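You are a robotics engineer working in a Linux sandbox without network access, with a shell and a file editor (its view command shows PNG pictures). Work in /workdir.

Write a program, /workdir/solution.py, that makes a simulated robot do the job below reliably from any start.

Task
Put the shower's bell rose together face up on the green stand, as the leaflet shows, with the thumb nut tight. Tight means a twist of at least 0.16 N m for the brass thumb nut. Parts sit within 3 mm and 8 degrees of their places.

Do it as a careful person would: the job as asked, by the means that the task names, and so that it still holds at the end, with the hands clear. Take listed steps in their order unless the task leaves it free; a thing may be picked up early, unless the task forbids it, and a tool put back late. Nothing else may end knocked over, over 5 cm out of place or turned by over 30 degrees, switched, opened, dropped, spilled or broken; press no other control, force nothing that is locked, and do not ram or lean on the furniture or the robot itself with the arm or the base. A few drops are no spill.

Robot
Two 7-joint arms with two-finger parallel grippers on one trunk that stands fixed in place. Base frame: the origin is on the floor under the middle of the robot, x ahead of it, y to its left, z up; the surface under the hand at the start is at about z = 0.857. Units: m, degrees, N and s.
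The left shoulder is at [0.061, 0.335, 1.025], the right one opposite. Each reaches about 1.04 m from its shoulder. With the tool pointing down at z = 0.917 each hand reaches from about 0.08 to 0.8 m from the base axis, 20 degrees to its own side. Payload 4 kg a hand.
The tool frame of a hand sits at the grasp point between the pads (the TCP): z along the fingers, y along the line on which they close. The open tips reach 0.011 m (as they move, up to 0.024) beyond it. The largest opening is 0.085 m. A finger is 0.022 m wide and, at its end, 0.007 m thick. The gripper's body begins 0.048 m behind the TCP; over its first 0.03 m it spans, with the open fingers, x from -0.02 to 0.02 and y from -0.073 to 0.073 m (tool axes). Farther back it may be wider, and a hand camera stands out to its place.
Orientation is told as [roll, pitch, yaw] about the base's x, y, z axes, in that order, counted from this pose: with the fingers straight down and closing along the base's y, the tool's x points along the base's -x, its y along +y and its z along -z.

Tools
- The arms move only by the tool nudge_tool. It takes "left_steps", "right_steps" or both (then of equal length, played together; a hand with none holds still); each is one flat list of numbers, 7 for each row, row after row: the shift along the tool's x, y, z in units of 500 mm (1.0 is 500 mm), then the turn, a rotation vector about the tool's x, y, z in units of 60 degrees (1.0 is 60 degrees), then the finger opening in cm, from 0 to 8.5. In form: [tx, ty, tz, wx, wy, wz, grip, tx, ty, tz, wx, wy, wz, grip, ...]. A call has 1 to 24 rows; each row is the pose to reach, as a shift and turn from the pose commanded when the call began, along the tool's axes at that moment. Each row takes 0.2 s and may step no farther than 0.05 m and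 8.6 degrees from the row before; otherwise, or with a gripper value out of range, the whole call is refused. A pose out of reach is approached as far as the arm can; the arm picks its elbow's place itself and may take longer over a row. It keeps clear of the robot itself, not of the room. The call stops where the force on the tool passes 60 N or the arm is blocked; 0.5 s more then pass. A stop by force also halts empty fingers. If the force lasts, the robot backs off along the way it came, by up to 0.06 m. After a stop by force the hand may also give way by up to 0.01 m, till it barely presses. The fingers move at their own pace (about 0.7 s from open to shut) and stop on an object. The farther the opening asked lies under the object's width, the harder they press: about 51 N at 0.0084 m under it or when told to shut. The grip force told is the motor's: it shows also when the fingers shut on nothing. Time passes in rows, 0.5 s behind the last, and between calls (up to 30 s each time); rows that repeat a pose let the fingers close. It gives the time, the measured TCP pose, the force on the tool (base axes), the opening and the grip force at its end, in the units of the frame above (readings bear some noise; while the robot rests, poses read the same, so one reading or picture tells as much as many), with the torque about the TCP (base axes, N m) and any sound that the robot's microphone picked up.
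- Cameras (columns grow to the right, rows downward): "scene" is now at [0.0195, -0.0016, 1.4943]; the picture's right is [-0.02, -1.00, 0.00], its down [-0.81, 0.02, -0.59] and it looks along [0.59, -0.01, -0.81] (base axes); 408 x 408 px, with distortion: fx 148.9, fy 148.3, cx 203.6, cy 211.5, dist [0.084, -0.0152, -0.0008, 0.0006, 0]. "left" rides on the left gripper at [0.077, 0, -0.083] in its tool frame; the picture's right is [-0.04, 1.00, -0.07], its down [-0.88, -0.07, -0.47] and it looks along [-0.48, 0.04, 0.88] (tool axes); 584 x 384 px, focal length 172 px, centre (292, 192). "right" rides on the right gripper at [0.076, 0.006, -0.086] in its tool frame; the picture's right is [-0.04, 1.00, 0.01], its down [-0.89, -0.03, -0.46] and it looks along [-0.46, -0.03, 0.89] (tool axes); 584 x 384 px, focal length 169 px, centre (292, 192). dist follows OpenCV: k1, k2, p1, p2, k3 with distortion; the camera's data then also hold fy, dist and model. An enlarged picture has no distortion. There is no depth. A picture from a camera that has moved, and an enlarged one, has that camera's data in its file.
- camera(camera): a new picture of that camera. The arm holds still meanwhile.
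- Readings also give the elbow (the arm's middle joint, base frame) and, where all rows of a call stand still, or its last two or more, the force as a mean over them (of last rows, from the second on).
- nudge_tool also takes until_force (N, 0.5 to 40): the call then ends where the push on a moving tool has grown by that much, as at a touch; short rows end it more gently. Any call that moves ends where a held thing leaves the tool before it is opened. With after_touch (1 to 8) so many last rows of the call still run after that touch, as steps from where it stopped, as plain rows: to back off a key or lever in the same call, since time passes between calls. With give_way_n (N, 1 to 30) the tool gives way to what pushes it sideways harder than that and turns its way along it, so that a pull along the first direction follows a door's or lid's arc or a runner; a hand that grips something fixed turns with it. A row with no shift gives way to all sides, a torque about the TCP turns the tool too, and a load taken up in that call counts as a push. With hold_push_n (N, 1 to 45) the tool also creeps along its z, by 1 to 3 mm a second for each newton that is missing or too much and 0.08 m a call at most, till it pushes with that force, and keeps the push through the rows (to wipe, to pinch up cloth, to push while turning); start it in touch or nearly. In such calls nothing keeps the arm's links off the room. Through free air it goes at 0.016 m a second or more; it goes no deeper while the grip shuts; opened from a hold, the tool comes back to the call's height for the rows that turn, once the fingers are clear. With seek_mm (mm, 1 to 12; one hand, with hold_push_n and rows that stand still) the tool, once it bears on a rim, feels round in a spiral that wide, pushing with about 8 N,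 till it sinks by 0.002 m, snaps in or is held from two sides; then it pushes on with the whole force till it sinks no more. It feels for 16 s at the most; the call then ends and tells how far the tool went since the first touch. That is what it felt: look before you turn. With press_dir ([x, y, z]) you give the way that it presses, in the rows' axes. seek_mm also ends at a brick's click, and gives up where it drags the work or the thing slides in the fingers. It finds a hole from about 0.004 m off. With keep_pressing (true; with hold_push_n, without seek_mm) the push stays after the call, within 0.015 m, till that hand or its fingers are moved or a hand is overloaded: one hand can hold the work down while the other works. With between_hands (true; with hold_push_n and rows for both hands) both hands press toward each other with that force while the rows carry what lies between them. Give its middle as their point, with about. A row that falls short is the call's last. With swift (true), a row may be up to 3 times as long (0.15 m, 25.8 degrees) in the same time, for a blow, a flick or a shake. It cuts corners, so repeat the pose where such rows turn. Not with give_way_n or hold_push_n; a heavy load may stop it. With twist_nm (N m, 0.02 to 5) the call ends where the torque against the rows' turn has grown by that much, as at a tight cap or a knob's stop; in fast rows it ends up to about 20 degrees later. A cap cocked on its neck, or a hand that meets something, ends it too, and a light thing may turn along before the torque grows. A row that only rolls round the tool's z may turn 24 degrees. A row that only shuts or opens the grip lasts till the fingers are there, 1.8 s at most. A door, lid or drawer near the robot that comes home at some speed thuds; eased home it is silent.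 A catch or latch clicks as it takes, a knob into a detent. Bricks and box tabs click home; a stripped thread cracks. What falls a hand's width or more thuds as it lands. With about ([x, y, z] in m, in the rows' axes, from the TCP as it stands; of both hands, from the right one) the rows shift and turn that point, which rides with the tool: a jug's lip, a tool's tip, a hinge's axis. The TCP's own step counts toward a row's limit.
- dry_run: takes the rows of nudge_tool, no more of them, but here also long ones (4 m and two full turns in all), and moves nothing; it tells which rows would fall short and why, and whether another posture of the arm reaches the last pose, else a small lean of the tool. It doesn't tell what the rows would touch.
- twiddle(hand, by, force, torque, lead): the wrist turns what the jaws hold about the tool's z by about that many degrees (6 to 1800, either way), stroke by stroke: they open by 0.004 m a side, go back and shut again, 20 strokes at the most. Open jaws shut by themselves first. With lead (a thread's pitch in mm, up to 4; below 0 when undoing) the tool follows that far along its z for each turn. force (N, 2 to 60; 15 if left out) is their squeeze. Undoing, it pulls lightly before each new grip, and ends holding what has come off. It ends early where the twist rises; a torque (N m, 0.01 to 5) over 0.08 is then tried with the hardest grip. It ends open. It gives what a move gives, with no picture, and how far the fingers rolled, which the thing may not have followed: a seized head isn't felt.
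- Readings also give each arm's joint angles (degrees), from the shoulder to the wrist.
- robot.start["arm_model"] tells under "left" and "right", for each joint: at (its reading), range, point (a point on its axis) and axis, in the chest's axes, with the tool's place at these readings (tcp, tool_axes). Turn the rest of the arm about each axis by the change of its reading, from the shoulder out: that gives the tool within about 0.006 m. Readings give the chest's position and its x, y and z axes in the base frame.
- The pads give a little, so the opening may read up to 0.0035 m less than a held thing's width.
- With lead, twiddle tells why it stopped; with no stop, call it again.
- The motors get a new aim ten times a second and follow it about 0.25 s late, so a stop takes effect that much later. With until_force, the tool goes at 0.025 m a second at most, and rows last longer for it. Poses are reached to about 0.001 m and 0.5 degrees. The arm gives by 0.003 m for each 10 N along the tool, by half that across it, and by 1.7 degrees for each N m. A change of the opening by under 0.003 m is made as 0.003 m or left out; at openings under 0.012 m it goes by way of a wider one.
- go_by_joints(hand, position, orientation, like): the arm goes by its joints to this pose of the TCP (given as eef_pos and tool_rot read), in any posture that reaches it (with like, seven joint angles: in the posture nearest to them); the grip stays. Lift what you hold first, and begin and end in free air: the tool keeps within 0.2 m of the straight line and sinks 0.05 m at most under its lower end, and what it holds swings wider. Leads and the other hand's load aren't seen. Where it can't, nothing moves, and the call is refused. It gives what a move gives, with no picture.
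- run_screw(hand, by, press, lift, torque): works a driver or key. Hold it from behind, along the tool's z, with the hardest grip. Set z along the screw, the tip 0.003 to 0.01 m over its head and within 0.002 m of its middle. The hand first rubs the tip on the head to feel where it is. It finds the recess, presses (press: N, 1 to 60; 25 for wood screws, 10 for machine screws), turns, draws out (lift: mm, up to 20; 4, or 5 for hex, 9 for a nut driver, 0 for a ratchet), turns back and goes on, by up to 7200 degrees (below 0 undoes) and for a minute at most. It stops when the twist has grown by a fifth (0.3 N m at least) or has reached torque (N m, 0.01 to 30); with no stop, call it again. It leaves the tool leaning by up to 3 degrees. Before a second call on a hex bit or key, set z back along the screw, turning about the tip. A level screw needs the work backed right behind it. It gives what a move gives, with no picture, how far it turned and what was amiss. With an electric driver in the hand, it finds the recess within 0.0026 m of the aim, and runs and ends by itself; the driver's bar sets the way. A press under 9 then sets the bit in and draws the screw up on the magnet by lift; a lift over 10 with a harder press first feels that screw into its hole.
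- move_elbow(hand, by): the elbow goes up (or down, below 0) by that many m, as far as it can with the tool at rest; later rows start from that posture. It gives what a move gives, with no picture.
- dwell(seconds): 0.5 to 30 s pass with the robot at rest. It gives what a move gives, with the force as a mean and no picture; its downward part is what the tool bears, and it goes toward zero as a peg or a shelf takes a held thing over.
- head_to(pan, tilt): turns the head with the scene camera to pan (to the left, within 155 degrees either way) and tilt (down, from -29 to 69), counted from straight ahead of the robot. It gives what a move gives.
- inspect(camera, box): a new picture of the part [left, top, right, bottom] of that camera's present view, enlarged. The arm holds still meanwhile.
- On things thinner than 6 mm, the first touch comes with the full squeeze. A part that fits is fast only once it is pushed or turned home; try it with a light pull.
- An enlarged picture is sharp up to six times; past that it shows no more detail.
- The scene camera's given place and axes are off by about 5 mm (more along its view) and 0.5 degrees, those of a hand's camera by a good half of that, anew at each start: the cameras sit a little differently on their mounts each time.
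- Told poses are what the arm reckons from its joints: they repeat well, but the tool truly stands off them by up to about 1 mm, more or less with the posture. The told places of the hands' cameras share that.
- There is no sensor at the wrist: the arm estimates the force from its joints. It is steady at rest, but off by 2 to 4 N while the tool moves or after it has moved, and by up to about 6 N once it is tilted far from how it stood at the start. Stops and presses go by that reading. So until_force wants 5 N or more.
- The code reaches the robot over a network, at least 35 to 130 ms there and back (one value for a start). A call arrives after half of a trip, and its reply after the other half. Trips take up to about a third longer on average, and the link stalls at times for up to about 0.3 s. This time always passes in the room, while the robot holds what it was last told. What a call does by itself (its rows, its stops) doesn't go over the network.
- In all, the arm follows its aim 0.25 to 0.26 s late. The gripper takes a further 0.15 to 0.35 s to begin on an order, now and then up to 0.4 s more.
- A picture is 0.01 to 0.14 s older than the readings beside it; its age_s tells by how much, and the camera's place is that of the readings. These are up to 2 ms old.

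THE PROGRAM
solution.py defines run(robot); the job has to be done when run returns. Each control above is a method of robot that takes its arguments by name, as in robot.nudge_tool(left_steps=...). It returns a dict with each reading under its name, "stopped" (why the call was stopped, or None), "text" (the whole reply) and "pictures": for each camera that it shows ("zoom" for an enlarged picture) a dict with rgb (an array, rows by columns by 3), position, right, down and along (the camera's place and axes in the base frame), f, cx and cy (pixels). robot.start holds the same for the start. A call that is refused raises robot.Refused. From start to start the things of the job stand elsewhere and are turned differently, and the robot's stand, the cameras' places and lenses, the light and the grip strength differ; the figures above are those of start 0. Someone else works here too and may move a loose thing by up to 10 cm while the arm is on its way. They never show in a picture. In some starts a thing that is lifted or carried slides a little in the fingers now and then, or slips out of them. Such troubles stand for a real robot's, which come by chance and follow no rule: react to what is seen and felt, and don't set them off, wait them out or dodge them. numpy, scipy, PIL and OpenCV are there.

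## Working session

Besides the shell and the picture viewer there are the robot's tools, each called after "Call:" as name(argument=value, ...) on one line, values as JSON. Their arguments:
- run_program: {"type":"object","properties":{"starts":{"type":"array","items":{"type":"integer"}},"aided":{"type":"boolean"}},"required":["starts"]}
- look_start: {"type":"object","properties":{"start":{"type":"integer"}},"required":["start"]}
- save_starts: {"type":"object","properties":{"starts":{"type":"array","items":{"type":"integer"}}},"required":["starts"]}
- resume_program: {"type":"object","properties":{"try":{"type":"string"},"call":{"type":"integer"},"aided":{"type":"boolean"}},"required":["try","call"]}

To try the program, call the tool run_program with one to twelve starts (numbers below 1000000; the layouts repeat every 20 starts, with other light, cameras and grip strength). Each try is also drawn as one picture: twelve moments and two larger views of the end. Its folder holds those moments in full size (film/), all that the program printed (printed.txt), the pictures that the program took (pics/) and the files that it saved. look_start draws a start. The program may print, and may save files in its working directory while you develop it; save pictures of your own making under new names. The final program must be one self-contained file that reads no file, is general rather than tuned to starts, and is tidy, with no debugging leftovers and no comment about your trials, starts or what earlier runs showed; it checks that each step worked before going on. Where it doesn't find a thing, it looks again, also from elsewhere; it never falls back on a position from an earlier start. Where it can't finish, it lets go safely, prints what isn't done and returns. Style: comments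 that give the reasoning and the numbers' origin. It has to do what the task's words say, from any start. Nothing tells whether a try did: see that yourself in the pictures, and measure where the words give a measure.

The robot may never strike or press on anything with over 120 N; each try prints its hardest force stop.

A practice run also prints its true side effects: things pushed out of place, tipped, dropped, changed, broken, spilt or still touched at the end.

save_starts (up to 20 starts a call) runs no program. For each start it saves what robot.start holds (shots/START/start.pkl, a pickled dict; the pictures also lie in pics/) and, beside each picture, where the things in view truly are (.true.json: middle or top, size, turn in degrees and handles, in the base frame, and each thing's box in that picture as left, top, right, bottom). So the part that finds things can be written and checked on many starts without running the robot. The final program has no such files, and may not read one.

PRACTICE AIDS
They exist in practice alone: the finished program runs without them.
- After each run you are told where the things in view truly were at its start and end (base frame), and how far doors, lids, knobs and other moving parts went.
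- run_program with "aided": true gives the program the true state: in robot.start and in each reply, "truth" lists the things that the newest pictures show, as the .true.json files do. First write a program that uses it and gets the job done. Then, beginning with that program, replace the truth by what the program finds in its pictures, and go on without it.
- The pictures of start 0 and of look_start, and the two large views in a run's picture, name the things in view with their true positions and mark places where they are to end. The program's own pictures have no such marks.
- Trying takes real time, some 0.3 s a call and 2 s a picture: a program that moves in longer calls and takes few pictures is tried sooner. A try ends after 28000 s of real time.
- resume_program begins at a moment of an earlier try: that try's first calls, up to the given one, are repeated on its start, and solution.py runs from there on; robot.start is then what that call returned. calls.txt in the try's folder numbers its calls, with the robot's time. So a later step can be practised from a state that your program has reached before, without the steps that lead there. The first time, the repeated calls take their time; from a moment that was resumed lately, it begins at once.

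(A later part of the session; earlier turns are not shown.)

View /workdir/pics/m.png

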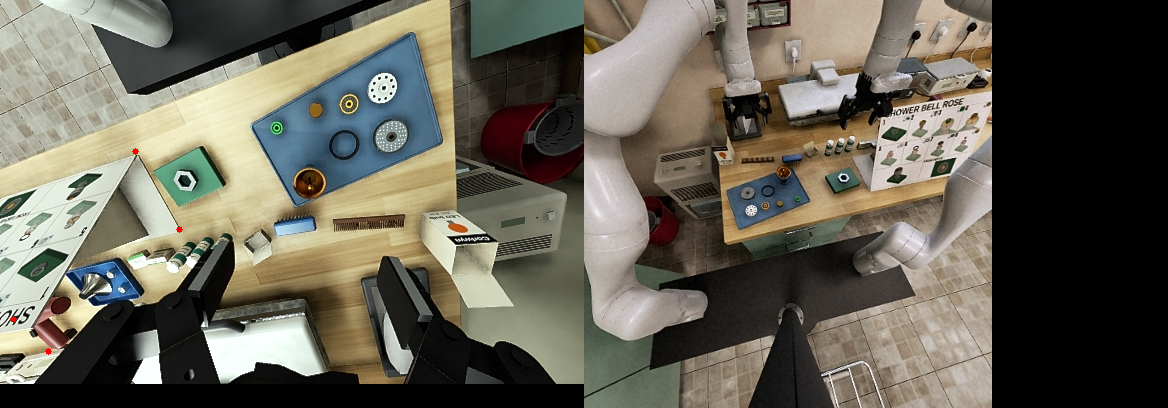

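```bash
cd /workdir; ls; wc -l src/*; cat src/a_geom.py src/b_parts.py src/c_vision.py
```

```text
__pycache__
a1.py
a2.py
bench.py
build.sh
cal0.npy
cl.py
cl2.py
colstat.py
devlib.py
dv.py
e1.py
e10.py
e11.py
e12.py
e13.py
e2.py
e3.py
e4.py
e5.py
e6.py
e7.py
e8.py
e9.py
ed.py
kin.py
lg.sh
mk.sh
mkres.py
mont.py
pics
qstat.py
regress.py
runs
shots
slides.py
solution.py
src
src_v1
src_v2
src_v3
src_v4
start0
t1.py
t2.py
t3.py
t4.py
t5.py
t6.py
t7.py
t8.py
t9.py
vis0.py
x1.py
x2.py
   70 src/a_geom.py
   61 src/b_parts.py
  375 src/c_vision.py
  156 src/d_hand.py
  603 src/e_job.py
   20 src/h1.py
   17 src/h2.py
   29 src/h3.py
   85 src/old_geom.py
   18 src/x_drop.py
   22 src/x_dropbell.py
   59 src/x_fit.py
   54 src/x_hand.py
   34 src/x_mess.py
   37 src/x_res.py
    9 src/x_torque.py
   87 src/z_dev.py
 1736 total
from collections import namedtuple
from itertools import combinations_with_replacement

import cv2
import numpy as np
from scipy.ndimage import gaussian_filter1d
from scipy.optimize import least_squares
from scipy.spatial.transform import Rotation

MM = 0.001
UP = np.array([0.0, 0.0, 1.0])
LEFT = np.array([0.0, 1.0, 0.0])
UPRIGHT = np.zeros(3)


class Mishap(Exception):
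    """A step went wrong and is worth trying again."""


class WorkMoved(Mishap):
    """The stand, with that thing on top, is not where it was."""

    def __init__(self, text, top):
        super().__init__(text)
        self.top = top


class GiveUp(Exception):
    """The job cannot be finished; the text says why."""


# ---------------------------------------------------------------- geometry

def turn(vector):
    return Rotation.from_rotvec(vector).as_matrix()


def attitude(yaw, lean=UPRIGHT):
    """The tool's axes (columns): fingers straight down, turned by yaw, then tipped by lean."""
    return turn(lean) @ turn(UP * np.radians(yaw)) @ np.diag([-1.0, 1.0, -1.0])


def unit(v):
    return v / np.linalg.norm(v, axis=-1, keepdims=True)


def heading(degrees):
    a = np.radians(degrees)
    return np.stack([np.cos(a), np.sin(a), 0 * a], -1)


def swing(start, end):
    """The rotation vector of the shortest turn from one direction to another."""
    normal = np.cross(start, end)
    size = np.linalg.norm(normal)
    return normal * np.arctan2(size, start @ end) / max(size, 1e-9)


def angle_between(a, b):
    return float(np.degrees(np.linalg.norm(swing(a, b))))


def apart(a, b):
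    """Distance in plan."""
    return float(np.hypot(*(a - b)[:2]))


def ramp(x, low, high):
    return np.clip((x - low) / (high - low), 0, 1)


# ---------------------------------------------------------------- the things

# Colours are judged by ratios of the channels, which survive changes of exposure; the ramps are
# wide because the colour cast varies. Each gives 0 (not that colour) to 1.
def green(r, g, b):
    return ramp(g / np.maximum(r, b), 1.0, 1.25)


def yellow(r, g, b):
    return ramp(r / b, 1.15, 1.7)


def brass(r, g, b):
    return np.maximum(yellow(r, g, b), ramp(b, 170, 210))           # it burns out where it mirrors a lamp


def neutral(r, g, b):
    return 1 - ramp(np.maximum(r / b, b / r), 1.3, 1.8)


def white(r, g, b):
    return neutral(r, g, b) * ramp(np.minimum(r, b), 40, 100)       # the hand's shadow dims it to 90


def black(r, g, b):
    return neutral(r, g, b) * (1 - ramp(g, 80, 130))


def chrome(r, g, b):
    return np.ones_like(r)          # it mirrors any colour


# Every thing is known by its circular edges. Sizes are in mm, measured in enlarged pictures;
# heights count from the thing's foot.
#   sign: +1 brighter outside the edge, -1 brighter inside, 0 either (polished metal)
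#   side: +1 only the half nearer the camera is sharp, -1 only the farther half, 0 all of it
Ring = namedtuple("Ring", "radius height sign side weight", defaults=(0, 1))
Band = namedtuple("Band", "inner outer height colour")
#   width: across the outside; seat: height of the foot over the bell's foot when assembled
Thing = namedtuple("Thing", "name width height rings band seat", defaults=(0,))

STAND = Thing("stand", 90, 0, [Ring(13, 0, 1), Ring(21, 0, -1)], Band(30, 42, -12, green), 11.5)
BELL = Thing("bell", 58.8, 60, [Ring(29.4, 60, 0, -1), Ring(27.6, 60, 0), Ring(24.2, 56, 1)],
             Band(8, 22, 56, brass))
LIMITER = Thing("flow limiter", 22, 10.2, [Ring(3.45, 10.2, 1), Ring(6.2, 10.2, -1), Ring(8.4, 10.2, 1)],
                Band(8.8, 10.4, 10.2, green), 28)
SCREEN = Thing("grit screen", 30, 9.4,
               [Ring(3.45, 9.4, 1), Ring(5.97, 9.4, -1), Ring(13.2, 9.4, 1), Ring(15, 9.4, -1)],
               Band(13.5, 14.7, 9.4, yellow), 38)
DISC = Thing("spreader disc", 44, 9, [Ring(3.45, 15.1, 1), Ring(22, 9, -1)], Band(9, 13, 9, white), 47)
GASKET = Thing("gasket", 54, 7, [Ring(22.6, 7, -1, 1), Ring(27, 7, 1, -1), Ring(22.6, 7, 1, -1, 0.5), Ring(27, 7, -1, 1, 0.5)],
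               Band(23.3, 26.3, 7, black), 56)
PLATE = Thing("nozzle plate", 58.8, 9.3, [Ring(8.8, 9.3, 0), Ring(26.8, 9.3, 0)], Band(11, 25, 9.3, neutral), 63)
NUT = Thing("thumb nut", 24, 15.6, [Ring(10.56, 15.6, 0)], Band(0, 9, 15.6, brass), 72)
PARTS = (BELL, LIMITER, SCREEN, DISC, GASKET, PLATE, NUT)       # in the leaflet's order

# A part that has fallen may show its plain underside, with the outline and the countersunk hole.
OVERTURNED = {thing.name: thing._replace(rings=[Ring(thing.width / 2, thing.height, 0), Ring(3.45, thing.height - 1, 1)],
                                         band=Band(5.5, thing.width / 2 - 2, thing.height, colour))
              for thing, colour in ((LIMITER, green), (SCREEN, yellow), (DISC, white), (PLATE, chrome), (NUT, brass))}


# ---------------------------------------------------------------- seeing

# foot: middle of the underside; axis: the thing's own "up"; quality: share of its edges found
Pose = namedtuple("Pose", "foot axis quality")
DARK = 12               # added to all grey levels, so that the grain of dark places does not count
LEAST_COLOUR = 0.4
LEAST_QUALITY = 0.45    # fingers, stud and rim hide up to half of a thing's edges
GOOD_QUALITY = 0.75
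SURE_QUALITY = 0.85


def quality(pose):
    return pose.quality if pose else 0.0


def sample(image, pixels):
    pixels = pixels.astype(np.float32)
    return cv2.remap(image, pixels[..., 0], pixels[..., 1], cv2.INTER_LINEAR, borderMode=cv2.BORDER_REPLICATE)


def edge_field(rgb, axes=(0, 1), sign=0):
    """Cosine and sine of the way across the edge at each pixel, fading out where the brightness changes
    by under 3 % a pixel. With no sign the angle is doubled, which makes an edge and its opposite alike."""
    du, dv = np.gradient(cv2.GaussianBlur(np.log(rgb), (0, 0), 0.8), axis=axes)
    if sign:
        du, dv = du.mean(2), dv.mean(2)
        return np.array([du, dv]) * sign / (np.hypot(du, dv) + 0.03)
    return np.array([du * du - dv * dv, 2 * du * dv]).mean(3) / ((du * du + dv * dv).mean(2) + 0.03 ** 2)


class View:
    """One picture and its camera. error: the camera's shift and turn on its mount, in tool axes."""

    def __init__(self, picture, tool_axes, error):
        self.rgb = picture["rgb"].astype(np.float32)
        self.f = picture["f"]
        self.centre = np.array([picture["cx"], picture["cy"]]) - 0.5     # arrays count pixel middles
        self.tool_axes = tool_axes
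        self.told_pos = np.array(picture["position"], float)
        told = np.stack([picture["right"], picture["down"], picture["along"]], 1)
        self.told_axes = Rotation.from_matrix(told).as_matrix()
        self.correct(error)

    def correct(self, error):
        self.pos = self.told_pos + self.tool_axes @ error[:3]
        self.axes = turn(self.tool_axes @ error[3:]) @ self.told_axes

    def project(self, points):
        d = (points - self.pos) @ self.axes
        return d[..., :2] / np.maximum(d[..., 2:], 1e-3) * self.f + self.centre

    def grain(self, point):
        """The size of a pixel at that point."""
        return abs((point - self.pos) @ self.axes[:, 2]) / self.f

    def on_plane(self, pixels, point, normal=UP):
        rays = np.c_[(pixels - self.centre) / self.f, np.ones(len(pixels))] @ self.axes.T
        return self.pos + rays * ((point - self.pos) @ normal / (rays @ normal))[:, None]

    def inside(self, pixels):
        return ((pixels > 2) & (pixels < np.array(self.rgb.shape[1::-1]) - 3)).all(-1)

    def plan(self, centre, cells, step):
        """The level plane through centre as seen from straight above, and where the picture covers it."""
        pixels = self.project(centre + grid(cells, step))
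        return sample(self.rgb, pixels), self.inside(pixels)

    def edges(self, points, outward, along, reach, sign):
        """The strongest edge within reach of each expected edge point, to a fraction of a pixel."""
        at = self.project(points)
        tangent = unit(self.project(points + along * 1e-4) - at)
        normal = tangent[:, ::-1] * [1, -1]
        scale = ((self.project(points + outward * 1e-4) - at) * normal).sum(1) / 1e-4
        normal *= np.sign(scale)[:, None]
        span = max(1.5, reach * np.abs(scale).mean())
        d = np.arange(-span - 3, span + 3.1, 0.25)
        lines = at[:, None] + normal[:, None] * d[:, None]
        profile = sum(sample(self.rgb, lines + k * tangent[:, None]) for k in (-1, 0, 1)) / 3
        slope = gaussian_filter1d(profile, 3, axis=1, order=1) * 4
        strength = np.linalg.norm(slope, axis=2) if sign == 0 else sign * slope.sum(2) / 3 ** 0.5
        best = np.where(np.abs(d) <= span, strength, -1).argmax(1).clip(1, len(d) - 2)
        before, peak, after = (strength[np.arange(len(at)), best + k] for k in (-1, 0, 1))
        shift = 0.5 * (before - after) / np.minimum(before - 2 * peak + after, -1e-6)
        grain = np.minimum(2.5, 0.22 * np.sqrt(profile.mean((1, 2)) + 4))        # it grows with the root of the light
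        found = (peak > grain) & (peak >= before) & (peak >= after) & self.inside(at)
        return at + normal * (d[best] + 0.25 * shift.clip(-1, 1))[:, None], found


def grid(cells, step):
    """A level square of points round the origin; x grows with the rows."""
    g = np.arange(-cells, cells + 1) * step
    return g[:, None, None] * [1, 0, 0] + g[:, None] * [0, 1, 0]


def across(axis):
    """Two unit vectors square to the axis and to each other."""
    return turn(swing(UP, axis)).T[:2]


def peaks(score, points, spacing, count):
    """The highest scores that lie at least spacing apart, as (score, point)."""
    found = []
    for _ in range(count):
        at = np.unravel_index(score.argmax(), score.shape)
        found.append((float(score[at]), points[at]))
        score = np.where(np.linalg.norm(points - points[at], axis=2) < spacing, -1, score)
    return found


def search(view, thing, foot, radius, axis=UP):
    """The likeliest places of the thing's foot, level with foot and within radius, as (score 0..1, place).

    The score is the share of its rings along which an edge runs the right way, whatever the
    contrast, times how well its band has the right colour.
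    """
    top = foot + axis * thing.band.height * MM
    step = max(view.grain(top), thing.width * MM / 80, radius / 450)
    reach = int(radius / step) + 1
    pad = int(1.3 * max(thing.width / 2, thing.band.outer) * MM / step) + 4
    # Each cell of the plan shows some point of the thing's face, which may be tilted.
    ray, cells = top - view.pos, grid(pad, step)
    on_face = cells - ray * (cells @ axis / (ray @ axis))[..., None]
    r = np.linalg.norm(on_face, axis=2)
    rx, ry = np.gradient(r)
    angle, per_cell = np.arctan2(ry, rx), np.hypot(rx, ry) + 1e-9
    facing = -on_face @ ray - r * r

    def total(image, kernel):
        return cv2.filter2D(image.astype(np.float32), -1, kernel.astype(np.float32))[pad:-pad, pad:-pad]

    def plan(height):
        rgb, seen = view.plan(foot + axis * height * MM, reach + pad, step)
        return rgb + DARK, seen

    score, sought = 0, 0
    for ring in thing.rings:
        circle = np.exp(-0.5 * ((r - ring.radius * MM) / per_cell) ** 2)
        arc = circle * (ring.side * facing >= 0) / circle.sum() * ring.weight
        sought += arc.sum()
        rgb, seen = plan(ring.height)
        (first, second), turns = edge_field(rgb, sign=ring.sign), 1 if ring.sign else 2
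        score += total(first * seen, arc * np.cos(turns * angle)) + total(second * seen, arc * np.sin(turns * angle))
    rgb, seen = plan(thing.band.height)
    band = (r > thing.band.inner * MM - step / 2) & (r < thing.band.outer * MM + step / 2)
    score *= (0.3 + 0.7 * total(thing.band.colour(*rgb.transpose(2, 0, 1)) * seen, band / band.sum())) / sought
    shifts = grid(reach, step)
    score[np.linalg.norm(shifts, axis=2) > radius] = -1
    return peaks(score, foot + shifts, min(thing.width * MM / 2, radius / 4), 3)


def newcomers(before, after, middle, size):
    """The places, level with middle and within 0.3 m, where the later of two like views shows a new thing."""
    step, cells = 1.5 * MM, 200
    (old, seen), (new, seen_again) = before.plan(middle, cells, step), after.plan(middle, cells, step)
    points = middle + grid(cells, step)
    rays = (points - after.pos) @ after.tool_axes
    seen &= seen_again & (rays[..., 0] > -0.62 * rays[..., 2])      # the open fingers begin at -0.69

    def contrast(ratio):        # less the grain (under 2 mm) and soft shadows (over 12 mm)
        fine, coarse = (cv2.GaussianBlur(np.log(ratio), (0, 0), blur * MM / step) for blur in (2, 12))
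        return np.linalg.norm(fine - coarse, axis=2)

    fresh = ramp(np.minimum(contrast(new + DARK), contrast((new + DARK) / (old + DARK))), 0.1, 0.3)
    score = cv2.GaussianBlur(fresh * seen, (0, 0), size / step / 3)
    return [place for value, place in peaks(score, points, size / 2 + 20 * MM, 6) if value > 0.2]


def fit(views, thing, foot, axis=UP, free="xyz"):
    """Fit the thing's rings to the pictures' edges; free names what may change (a, b: its tilt)."""
    x, first_axis, sideways = np.r_[foot / MM, 0, 0], axis, across(axis) / 20       # a tilt counts as mm at 20 mm radius
    chosen = ["xyzab".index(letter) for letter in free]
    grain = max(view.grain(foot) for view in views) / MM

    def pose(values):
        y = x.copy()
        y[chosen] = values
        return y[:3] * MM, unit(first_axis + y[3:] @ sideways)

    def misfit(values):
        foot, axis = pose(values)
        middles = [foot + axis * ring.height * MM for _, ring, _ in found]
        return np.concatenate([np.linalg.norm(view.on_plane(pixels, middle, axis) - middle, axis=1) / MM - ring.radius
                               for (view, ring, pixels), middle in zip(found, middles)])

    for reach in (1.2, 0.8, 0.4):
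        foot, axis = pose(x[chosen])
        outward = heading(np.arange(0, 360, 4.0))[:, :2] @ across(axis)
        found, sought = [], 0
        for view in views:
            for ring in thing.rings:
                points = foot + (axis * ring.height + outward * ring.radius) * MM
                sharp = ring.side * ((view.pos - points) * outward).sum(1) >= 0
                if sharp.any():
                    out = outward[sharp]
                    pixels, ok = view.edges(points[sharp], out, np.cross(axis, out), reach * MM, ring.sign)
                    found.append((view, ring, pixels[ok]))
                    sought += sharp.sum()
        if sum(len(pixels) for _, _, pixels in found) < 12:
            return Pose(foot, axis, 0.0)
        x[chosen] = least_squares(misfit, x[chosen], loss="cauchy", f_scale=reach / 4).x
    return Pose(*pose(x[chosen]), float((np.abs(misfit(x[chosen])) < max(0.2, 0.5 * grain)).sum() / sought))


def socket_misfit(view, edges, x):
    """How far (mm) edge points lie off the socket's two hexagons with middle x[:3] (mm) and turn x[3]."""
    centre, flats = x[:3] * MM, heading(x[3] + np.arange(0, 360, 60))
    return np.concatenate([((view.on_plane(pixels, centre) - centre) @ flats.T).max(1) / MM - width / 2
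                           for width, pixels in edges])


def fit_socket(view, centre):
    """Fit the hexagonal top of the stand's socket. Gives its pose, its turn and its edge points."""
    # The corners reach beyond 21.6 mm and the flats do not, so the brightness there tells the turn.
    angles = np.arange(0, 360, 3.0)
    brightness = sample(view.rgb, view.project(centre + heading(angles) * 21.6 * MM)[None])[0].sum(1)
    x = np.r_[centre / MM, np.degrees(np.angle(brightness @ np.exp(6j * np.radians(angles)))) / 6 + 30]
    spread = np.tile(np.linspace(-0.23, 0.23, 10), 6)[:, None]
    for reach in (2.5, 1.2, 0.5):
        outward = heading(x[3] + np.repeat(np.arange(0, 360, 60), 10))
        along, edges = np.cross(UP, outward), []
        for width, sign in ((24.66, 1), (40.23, -1)):       # across the flats, inside and outside
            pixels, ok = view.edges((x[:3] + (outward / 2 + along * spread) * width) * MM, outward, along, reach * MM, sign)
            edges.append((width, pixels[ok]))
        if sum(len(pixels) for _, pixels in edges) < 12:
            return Pose(centre, UP, 0.0), 0.0, edges
        x = least_squares(lambda y: socket_misfit(view, edges, y), x, loss="soft_l1", f_scale=0.2).x
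    return Pose(x[:3] * MM, UP, float((np.abs(socket_misfit(view, edges, x)) < 0.25).sum() / 120)), x[3], edges


def colour_match(view, thing, pose):
    """The share of the thing's band that has the right colour."""
    outward = heading(np.arange(0, 360, 6.0))[:, :2] @ across(pose.axis)
    radii = np.linspace(thing.band.inner, thing.band.outer, 4)[:, None, None]
    rgb = sample(view.rgb, view.project(pose.foot + (pose.axis * thing.band.height + radii * outward) * MM))
    return float(thing.band.colour(*(rgb.mean(0) + DARK).T).mean())


def track(view, thing, foot, radius, axis=UP, free="xyz"):
    """The pose of the thing's edges if the picture shows them within radius of foot, else None."""
    best = Pose(foot, axis, 0.0)
    for lift in (0, -4, 4) if "z" in free else (0,):        # a fit finds the height from about 2 mm off
        start = foot + UP * lift * MM
        for place in [start] + [place for score, place in search(view, thing, start, radius, axis) if score > 0.2]:
            pose = fit_socket(view, place)[0] if thing is STAND else fit([view], thing, place, axis, free)
            if pose.quality > SURE_QUALITY:
                return pose
            if pose.quality > best.quality:
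                best = pose
    return best if best.quality > LEAST_QUALITY else None


def sift(views, thing, ground, radius, tilts):
    """A rough foot and axis for a thing that lies near that point with a tilt in that range. Of many
    random poses the best are kept and varied, and judged on edges that are less blurred each time."""
    def agreement(view, field, tops, axes):
        level = unit(np.cross(axes, UP))
        outward = heading(np.arange(0, 360, 15))[:, :2] @ np.stack([level, np.cross(axes, level)], 1)

        def along(r, height):
            pixels = view.project(tops[:, None] + (axes[:, None] * (height - thing.height) + outward * r) * MM)
            du, dv = unit(np.roll(pixels, 1, 1) - np.roll(pixels, -1, 1)).T
            first, second, colour = sample(field, pixels).T
            return (first * (dv * dv - du * du) - 2 * second * du * dv).mean(0), colour.mean(0)

        edges = np.mean([along(ring.radius, ring.height)[0] for ring in thing.rings], 0)
        return edges * (0.3 + 0.7 * along((thing.band.inner + thing.band.outer) / 2, thing.band.height)[1])

    fields = [np.dstack([*edge_field(view.rgb + DARK, (1, 0)), thing.band.colour(*(view.rgb + DARK).transpose(2, 0, 1))])
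              for view in views]
    size, chance, count = thing.width / 2 * MM, np.random.default_rng(0), 20000
    tilt = np.radians(chance.uniform(*tilts, (count, 1)))
    axes = heading(chance.uniform(0, 360, count)) * np.sin(tilt) + UP * np.cos(tilt)
    # A cylinder's top lies higher than the ground by both of these, a cone's by at least one of them.
    rises = np.cos(tilt) * thing.height * MM, np.sin(tilt) * size
    tops = ground + np.c_[axes[:, :2] * thing.height * MM / 3 + chance.uniform(-radius, radius, (count, 2)),
                          chance.uniform(np.maximum(*rises) - 6 * MM, np.add(*rises) + 12 * MM)]
    for blur in size * np.geomspace(0.1, 0.01, 12):
        total, weights = np.zeros(len(tops)), 0.3       # a little weight for nothing, so that two views beat one
        for view, field in zip(views, fields):
            weight = ramp((unit(view.pos - tops) * axes).sum(1), 0.1, 0.4)
            facing, weights = weight > 0, weights + weight
            if facing.any():
                blurred = cv2.GaussianBlur(field, (0, 0), blur / view.grain(ground))
                total[facing] += weight[facing] * agreement(view, blurred, tops[facing], axes[facing])
        kept = np.repeat(np.argsort(-total / weights)[:len(tops) // 25], 20)
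        top, axis = tops[kept[0]], axes[kept[0]]
        tops = tops[kept] + chance.normal(0, 0.7 * blur, (len(kept), 3))
        axes = unit(axes[kept] + chance.normal(0, blur / size, (len(kept), 3)))
    return top - axis * thing.height * MM, axis


def confirm(views, thing, foot, axis, radius):
    """The pose near the given one that agrees with the thing's colour and with all views of its face, or None."""
    facing = [view for view in views if unit(view.pos - foot - axis * thing.height * MM) @ axis > 0.3]
    best = None
    for view in facing:
        pose = track(view, thing, foot, radius, axis, "xyzab")
        if pose and colour_match(view, thing, pose) > LEAST_COLOUR:
            pose = fit(facing, thing, pose.foot, pose.axis, "xyzab")
            # The arm's told poses disagree by up to 0.5 mm, so each view may shift the thing for itself.
            share = np.mean([fit([each], thing, pose.foot, pose.axis, "xy").quality for each in facing])
            if share > max(LEAST_QUALITY, quality(best)):
                best = pose._replace(quality=share)
    return best


def flip(thing, pose):
    """The pose of a thing that fills the same room the other way up."""
    return Pose(pose.foot + pose.axis * thing.height * MM, -pose.axis, pose.quality)


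def recognise(views, thing, ground, radius):
    """The pose of a thing that lies near that point on either face, leaning by up to 50 degrees, or None."""
    def best_pose(model):
        pose = confirm(views, model, ground, UP, radius)
        if quality(pose) > GOOD_QUALITY:
            return pose
        return max(pose, confirm(views, model, *sift(views, model, ground, radius, (0, 50)), 2 * MM), key=quality)

    if thing is STAND:
        return track(views[0], thing, ground, radius)
    pose = best_pose(thing)
    # The underside's few edges show on the top too, so it has to fit much better. Only on the disc
    # does the hole lie at another height.
    needed = max(GOOD_QUALITY, quality(pose) + (0.12 if thing is DISC else 0.35))
    other = best_pose(OVERTURNED[thing.name]) if needed < 1 and thing.name in OVERTURNED else None
    return flip(thing, other) if quality(other) > needed else pose


def recognise_on_side(views, thing, ground, radius):
    """The pose of a thing that lies on its side near that point, or None."""
    face = thing._replace(rings=[ring._replace(side=0) for ring in thing.rings if ring.height >= thing.height])
    return confirm(views, face, *sift(views, face, ground, radius, (50, 100)), 2 * MM)


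def fit_camera(views, near):
    """Find how the camera really sits on the hand from views of the socket from opposite sides and
    two heights. A shift along the fingers does not show that way and is left at zero."""
    sightings = [fit_socket(view, search(view, STAND, near, 15 * MM)[0][1]) for view in views]

    def misfit(x):
        for view in views:
            view.correct(np.insert(x[4:], 2, 0) * MM)
        return np.concatenate([socket_misfit(view, edges, x) for view, (_, _, edges) in zip(views, sightings)])

    x = least_squares(misfit, np.r_[near / MM, sightings[0][1], np.zeros(5)], loss="soft_l1", f_scale=0.2).x
    return Pose(x[:3] * MM, UP, float((np.abs(misfit(x)) < 0.5).sum() / 120 / len(views))), np.insert(x[4:], 2, 0) * MM


def free_ground(view, thing, foot, holder):
    """A function that tells how far points are from anything that stands on the ground round the thing."""
    step, cells = 0.5 * MM, 160
    rgb, seen = view.plan(foot, cells, step)

    def distance(point):
        return np.linalg.norm((foot + grid(cells, step) - point)[..., :2], axis=2)

    top = view.on_plane(view.project(foot + UP * thing.height * MM)[None], foot)[0]
    own = np.minimum(distance(foot), distance(top)) < (thing.width / 2 * 1.08 + 1.5) * MM
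    # Shadows change the brightness but hardly the hue, so the ground is told by its hue.
    shade = np.log(cv2.GaussianBlur(rgb, (0, 0), 1.2) + 6)
    hue = shade - shade.mean(2, keepdims=True)
    ground = np.median(hue[seen & ~own & (distance(foot) < (thing.width / 2 + 12) * MM)], axis=0)
    other = (np.linalg.norm(hue - ground, axis=2) > 0.2) & seen & ~own
    other = cv2.morphologyEx(other.astype(np.uint8), cv2.MORPH_OPEN, np.ones((3, 3), np.uint8))
    room = cv2.distanceTransform(1 - other, cv2.DIST_L2, 5) * step
    # The board's lip and the bell's holder have the board's own hue. The lip runs 5 mm wide along
    # the table, which is the one patch larger than any part.
    _, labels, stats, _ = cv2.connectedComponentsWithStats(other)
    wide = np.isin(labels, 1 + np.flatnonzero(stats[1:, 2:4].max(1) * step > 0.11))
    room = np.minimum(room, cv2.distanceTransform(1 - wide.astype(np.uint8), cv2.DIST_L2, 5) * step - 5 * MM)
    room = np.minimum(room, distance(holder) - 21 * MM)
    return lambda points: room[tuple(np.rint((points - foot)[:, :2] / step + cells).astype(int).T)]
```

```bash
cd /workdir; cat src/d_hand.py; cat build.sh; cat src/z_dev.py
```

```text
# ---------------------------------------------------------------- moving

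WIDE = 0.085            # the largest opening


def finger_reach(gap):
    """How far the fingertips stand beyond the TCP at that opening (they swing on links)."""
    return np.interp(gap / MM, [12, 30, 44, 58, 65, 85], [24.3, 23.7, 21.9, 19.5, 17.8, 11]) * MM


def tip_drop(axes, gap):
    """How far the lowest corner of the fingertips (22 by 7 mm each) lies under the TCP."""
    return np.abs(axes[2]) @ [11 * MM, gap / 2 + 7 * MM, finger_reach(gap)]


class Hand:
    """One arm. A pose is a position, a yaw that counts whole turns, and a lean (rotation vector)."""

    def __init__(self, robot, side):
        self.robot, self.side = robot, side
        model = robot.start["arm_model"][side]
        self.shoulder = np.array(robot.start["chest position"]) + model["point"][1]
        self.sense = np.sign(model["axis"][0][2])       # the two arms' roll joints count opposite ways
        self.yaw = 0.0
        self.read(robot.start)
        self.adopt()
        self.opening = min(self.gap, WIDE)
        self.error = np.zeros(6)
        self.lens = robot.start["pictures"][side]
        self.mount = self.axes.T @ (self.lens["position"] - self.pos)
        self.mount_axes = self.axes.T @ np.stack([self.lens[key] for key in ("right", "down", "along")], 1)

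    def read(self, reply):
        self.pos = np.array(reply[self.side + "_eef_pos"])
        self.axes = Rotation.from_euler("xyz", reply[self.side + "_tool_rot"], degrees=True).as_matrix() @ attitude(0)
        self.gap = reply[self.side + "_finger_gap"]
        self.joints = np.array(reply[self.side + "_joint angles"])
        self.lean = swing(-UP, self.axes[:, 2])
        level = turn(-self.lean) @ self.axes
        self.yaw += (np.degrees(np.arctan2(-level[0, 1], level[1, 1])) - self.yaw + 180) % 360 - 180
        return reply

    def adopt(self):
        """Take the measured pose as the commanded one, as the robot does after a stop."""
        self.aim = np.r_[self.pos, self.yaw, self.lean]

    def move(self, pos=None, yaw=None, lean=None, opening=None, pace=0.04, rest=1, **options):
        """Go there in a straight line, pace metres a row. False if the move was cut short."""
        goal = self.aim.copy()
        for part, value in ((slice(0, 3), pos), (3, yaw), (slice(4, 7), lean)):
            if value is not None:
                goal[part] = value
        if opening is not None:
            self.opening = min(opening, WIDE)
        change = goal - self.aim
        angle = abs(change[3]) + np.degrees(np.linalg.norm(change[4:]))
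        count = max(1, int(np.ceil(max(np.linalg.norm(change[:3]) / pace, angle / 8))))
        path = [self.aim + change * k / count for k in range(1, count + 1)] + [goal] * rest
        while path:
            batch, path = path[:22], path[22:]          # 22 rows of 8 degrees stay under half a turn
            axes = attitude(self.aim[3], self.aim[4:])
            rows = [np.r_[axes.T @ (pose[:3] - self.aim[:3]) / 0.5,
                          Rotation.from_matrix(axes.T @ attitude(pose[3], pose[4:])).as_rotvec(degrees=True) / 60,
                          self.opening * 100] for pose in batch]
            self.yaw = (self.aim[3] + batch[-1][3]) / 2
            reply = self.read(self.robot.nudge_tool(**{self.side + "_steps": np.concatenate(rows).tolist()}, **options))
            self.aim = batch[-1]
            if reply["stopped"] or "out of reach" in reply["text"]:
                self.adopt()
                if "left the tool" in reply["text"]:
                    raise Mishap("it slipped out of the fingers")
                return False
        return True

    def move_exactly(self, pos, yaw=None, lean=None):
        """The motors take their aim in steps of 1 mm and 0.5 degrees: get onto the nearest one."""
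        arrived = self.move(pos, yaw, lean, pace=0.02)
        goal = self.aim.copy()
        for _ in range(4):
            miss = goal - np.r_[self.pos, self.yaw, self.lean]
            miss *= np.abs(miss) > [0.55 * MM, 0.55 * MM, 0.9 * MM, 0.6, 0.006, 0.006, 0.006]
            if not (arrived and miss.any()):
                break
            self.aim = goal - miss
            arrived = self.move(goal[:3], goal[3], goal[4:])
        return arrived

    def lower(self, height, force=6, pace=2 * MM, up=UP):
        """Go down to that height of the TCP unless something is in the way; the distance left."""
        for _ in range(3):      # the force is only estimated, so a stop counts once it repeats
            before = self.pos @ up
            self.move(self.aim[:3] + up * (height - self.aim[:3] @ up), pace=pace, rest=0, until_force=force)
            if not height + MM < self.pos @ up < before - 0.7 * MM:
                break
        return self.pos @ up - height

    def close_on(self, width):
        """Shut the fingers, and open them again unless they hold something of that width."""
        opening = self.opening
        self.move(opening=0, rest=2)
        if abs(self.gap - width) > 3.5 * MM:        # the pads give by that much at most
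            self.move(opening=max(opening, self.gap + 6 * MM), rest=2)
            raise Mishap("the fingers did not close on it")

    def rise(self, height):
        if self.pos[2] < height - 2 * MM:
            self.move(np.r_[self.aim[:2], height], lean=self.stretch(np.r_[self.aim[:2], height]), pace=0.02, rest=0)

    def bearing(self, pos):
        return np.degrees(np.arctan2(*(pos - self.shoulder)[1::-1]))

    def outward(self, pos, degrees):
        """The lean that points the fingers away from the shoulder by that angle."""
        return np.cross(heading(self.bearing(pos)), UP) * np.radians(degrees)

    def stretch(self, pos):
        """The least lean with which the arm reaches pos: the wrist lies 0.31 m behind the TCP, and
        upper arm and forearm span 0.735 m when quite straight."""
        for degrees in range(0, 41, 2):
            lean = self.outward(pos, degrees)
            if np.linalg.norm(pos + turn(lean) @ UP * 0.31 - self.shoulder) < 0.722:
                break
        return lean

    def take_posture(self, pos, yaw):
        """Go to pos with the elbow up and the wrist unwound, where no joint is near its end."""
        bearing = self.bearing(pos)
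        try:
            self.read(self.robot.go_by_joints(
                hand=self.side, position=pos.tolist(), orientation=[0, 0, (yaw + 180) % 360 - 180],
                like=[bearing * self.sense, 10, 0, 85, 0, 85, ((yaw - bearing) % 360 - 180) * self.sense]))
        except self.robot.Refused:
            self.move(pos, yaw, UPRIGHT)
        self.yaw += 360 * round((yaw - self.yaw) / 360)
        self.adopt()

    def twiddle(self, by, torque):
        """Turn a nut on its 1 mm thread and let go of it. True if the twist rose to that torque."""
        self.yaw -= by / 2
        reply = self.read(self.robot.twiddle(hand=self.side, by=by, torque=torque, lead=float(np.sign(by))))
        self.adopt()
        self.opening = self.gap
        return "torque asked for" in (reply["stopped"] or "")

    def look(self, point, size):
        """An enlarged picture that takes in a ball of that diameter round the point."""
        d = (point - self.pos - self.axes @ self.mount) @ self.axes @ self.mount_axes
        depth = max(d[2], 0.02)
        rows, columns = self.lens["rgb"].shape[:2]
        # Past six times an enlargement shows no more.
        half = np.array([columns, rows]) / 2 * np.clip(size * self.lens["f"] * np.linalg.norm(d) / depth ** 2 / rows, 1 / 6, 1)
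        middle = np.clip(d[:2] / depth * self.lens["f"] + [self.lens["cx"], self.lens["cy"]], half, [columns, rows] - half)
        reply = self.robot.inspect(camera=self.side, box=np.r_[middle - half, middle + half].tolist())
        return View(reply["pictures"]["zoom"], self.axes, self.error)
#!/bin/bash
cd /workdir; cat src/a_geom.py src/b_parts.py src/c_vision.py src/d_hand.py src/e_job.py > solution.py
[ "$1" = final ] || cat src/z_dev.py $1 >> solution.py
python3 -m py_compile solution.py


# ---- development wrapper: log and save
import pickle, traceback, builtins
np.set_printoptions(precision=4, suppress=True, linewidth=200)
_LOG = []; _D = []; _C = []; _S = dict(truth={}, t=0, n=0, tag='', first={}, ev=[])
def print(*a, **k):
    _LOG.append('%6.1f #%d ' % (_S['t'], _S['n']) + ' '.join(str(x) for x in a))
def _short(x):
    if isinstance(x, Thing): return x.name
    if isinstance(x, Pose): return 'Pose(%s ax%s q%.2f)' % ((x.foot / MM).round(1), np.degrees(x.axis[:2]).round(1), x.quality) + (' z%.2f' % x.axis[2] if x.axis[2] < 0.7 else '')
    if isinstance(x, np.ndarray): return str((x / MM).round(1)) if x.size < 8 else 'arr'
    if isinstance(x, View): return 'v%d' % x.idx
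    if isinstance(x, (list, tuple)): return '[' + ','.join(_short(y) for y in x[:2]) + ']'
    if isinstance(x, float): return '%.3f' % x
    return str(x)[:30]
class _Robot:
    def __init__(s, r): s.r = r; s.start = r.start; s.Refused = r.Refused
    def __getattr__(s, name):
        def call(**kw):
            r = getattr(s.r, name)(**kw); _S['n'] += 1; _S['t'] = r.get('t', _S['t'])
            _C.append((_S['n'], name, _S['t'], _S['tag'], r.get('right_eef_pos'), r.get('right_tool_rot'), r.get('right_finger_gap'), r.get('right_force'), r.get('right_torque'), r.get('right_joint angles'), r.get('stopped'), r.get('left_eef_pos'), r.get('left_force'), r.get('left_joint angles'), r.get('fingers rolled')))
            if name == 'inspect':
                _S['last'] = r
                for t in r.get('truth', []):
                    if 'foot_top_z' in t and any(t['name'].endswith(T) for T in ('stand','bell','limiter','screen','disc','gasket','plate','nut','board')):
                        _S['truth'][t['name']] = t
            elif r.get('stopped') or 'out of reach' in r['text'] or 'sound' in r['text']:
                extra = [l for l in r['text'].split('\n') if not l.startswith(('stops so far', 'fingers rolled', 'strokes', 't:', 'left_', 'right_', 'chest', 'head pan', 'right joints', 'left joints'))]
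                if 'as much as was asked' not in str(r.get('stopped')) or len(extra) > 1: print('!!', name, r.get('fingers rolled', ''), extra, r.get('right_eef_pos'))
            return r
        return call
_look = Hand.look
def look(self, point, size):
    v = _look(self, point, size); v.idx = len(_D); r = _S['last']
    _D.append(dict(pic=r['pictures']['zoom'], p=self.pos.copy(), R=self.axes.copy(), err=self.error.copy(), truth=r.get('truth'), point=point, size=size, tag=_S['tag'], gap=self.gap, n=_S['n']))
    return v
Hand.look = look
def _true(thing):
    for t in _S['last'].get('truth') or []:
        if t['name'].endswith(thing.name.replace('stud', 'bell')) and 'foot_top_z' in t:
            return 'TRUE %s z%s yaw%d tilt%d' % ([round(c * 1000) for c in t['centre'][:2]], [round(c * 1000) for c in t['foot_top_z']], t['yaw'], t['tilt'])
    return ''
def _wrap(owner, name, enter=False):
    f = owner[name] if isinstance(owner, dict) else getattr(owner, name)
    def g(*a, **k):
        args = [x for x in a if not isinstance(x, (Job, Hand))]; th = next((x for x in a if isinstance(x, Thing)), None)
        old = _S['tag']
        if enter: _S['tag'] = old + '/' + name + (':' + th.name.split()[-1] if th else ''); print('>>', _S['tag'], 'joints', a[0].hand.joints.round(0))
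        try: r = f(*a, **k)
        finally: _S['tag'] = old
        if _S.get('quiet'): pass
        elif name == 'search': print('      search', _short(args[0]), th.name, 'r', round(args[3] / MM), [(round(s, 2), _short(p)) for s, p in r[:2]])
        elif name == 'track': print('      rec', _short(args[0]), th.name.split()[-1], _short(r), _true(th))
        else: print('<<', name, th.name if th else '', _short(r), 'gap %.1f' % (a[0].hand.gap / MM) if isinstance(a[0], Job) else '', _short(a[0].held) if name == 'measure_held' else '', 'foot %.1f' % ((a[0].held_foot() - a[0].base)[2] / MM) if name == 'thread_on' else '')
        return r
    if isinstance(owner, dict): owner[name] = g
    else: setattr(owner, name, g)
_rl = recognise
def recognise(view, thing, *a):
    _S['quiet'] = True
    try: r = _rl(view, thing, *a)
    finally: _S['quiet'] = False
    print('      rec', _short(view[-1]), thing.name.split()[-1], _short(r), _true(thing), 'seated %s' % ((r.foot - _S['job'].seat(thing)) / MM).round(1) if r and 'settle' in _S['tag'] else ''); return r
_rs = recognise_on_side
def recognise_on_side(view, thing, *a):
    _S['quiet'] = True
    try: r = _rs(view, thing, *a)
    finally: _S['quiet'] = False
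    print('      side', [v.idx for v in view], thing.name.split()[-1], _short(r), _true(thing)); return r
_nc = newcomers
def newcomers(*a):
    r = _nc(*a); print('      newcomers', [_short(p) for p in r]); return r
_init = Job.__init__
def _i(self, robot): _S['job'] = self; _init(self, robot)
Job.__init__ = _i
for _n in ('search', 'track', 'fit_camera'): _wrap(globals(), _n)
for _n in ('find', 'pick', 'measure_held', 'carry', 'put', 'settle', 'tighten', 'run_down', 'restart_nut', 'hold_stand', 'pry_off_gasket', 'choose_grasp', 'calibrate', 'note_places', 'let_go', 'centre_gasket', 'insert_bell', 'thread_on', 'examine_on_side', 'pick_from_side', 'turn_face_up', 'free_place', 'overview'):
    if hasattr(Job, _n): _wrap(Job, _n, True)
_run = run
def run(robot):
    try: _run(_Robot(robot))
    except BaseException: print(traceback.format_exc())
    open('log.txt', 'w').write('\n'.join(_LOG) + '\n')
    for d in _D: d['pic'] = dict(d['pic'], rgb=cv2.imencode('.png', d['pic']['rgb'])[1])
    pickle.dump(_D, open('D.pkl', 'wb')); pickle.dump(_C, open('C.pkl', 'wb'))
    builtins.print('\n'.join(l[:160] for l in _LOG if ' The ' in l or 'Not done' in l or 'Done' in l).replace(': all seven parts were seen in their seats, and the thumb nut is tight', '')[-500:], _LOG[-1][-300:] if 'Traceback' in _LOG[-1] else '')
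```

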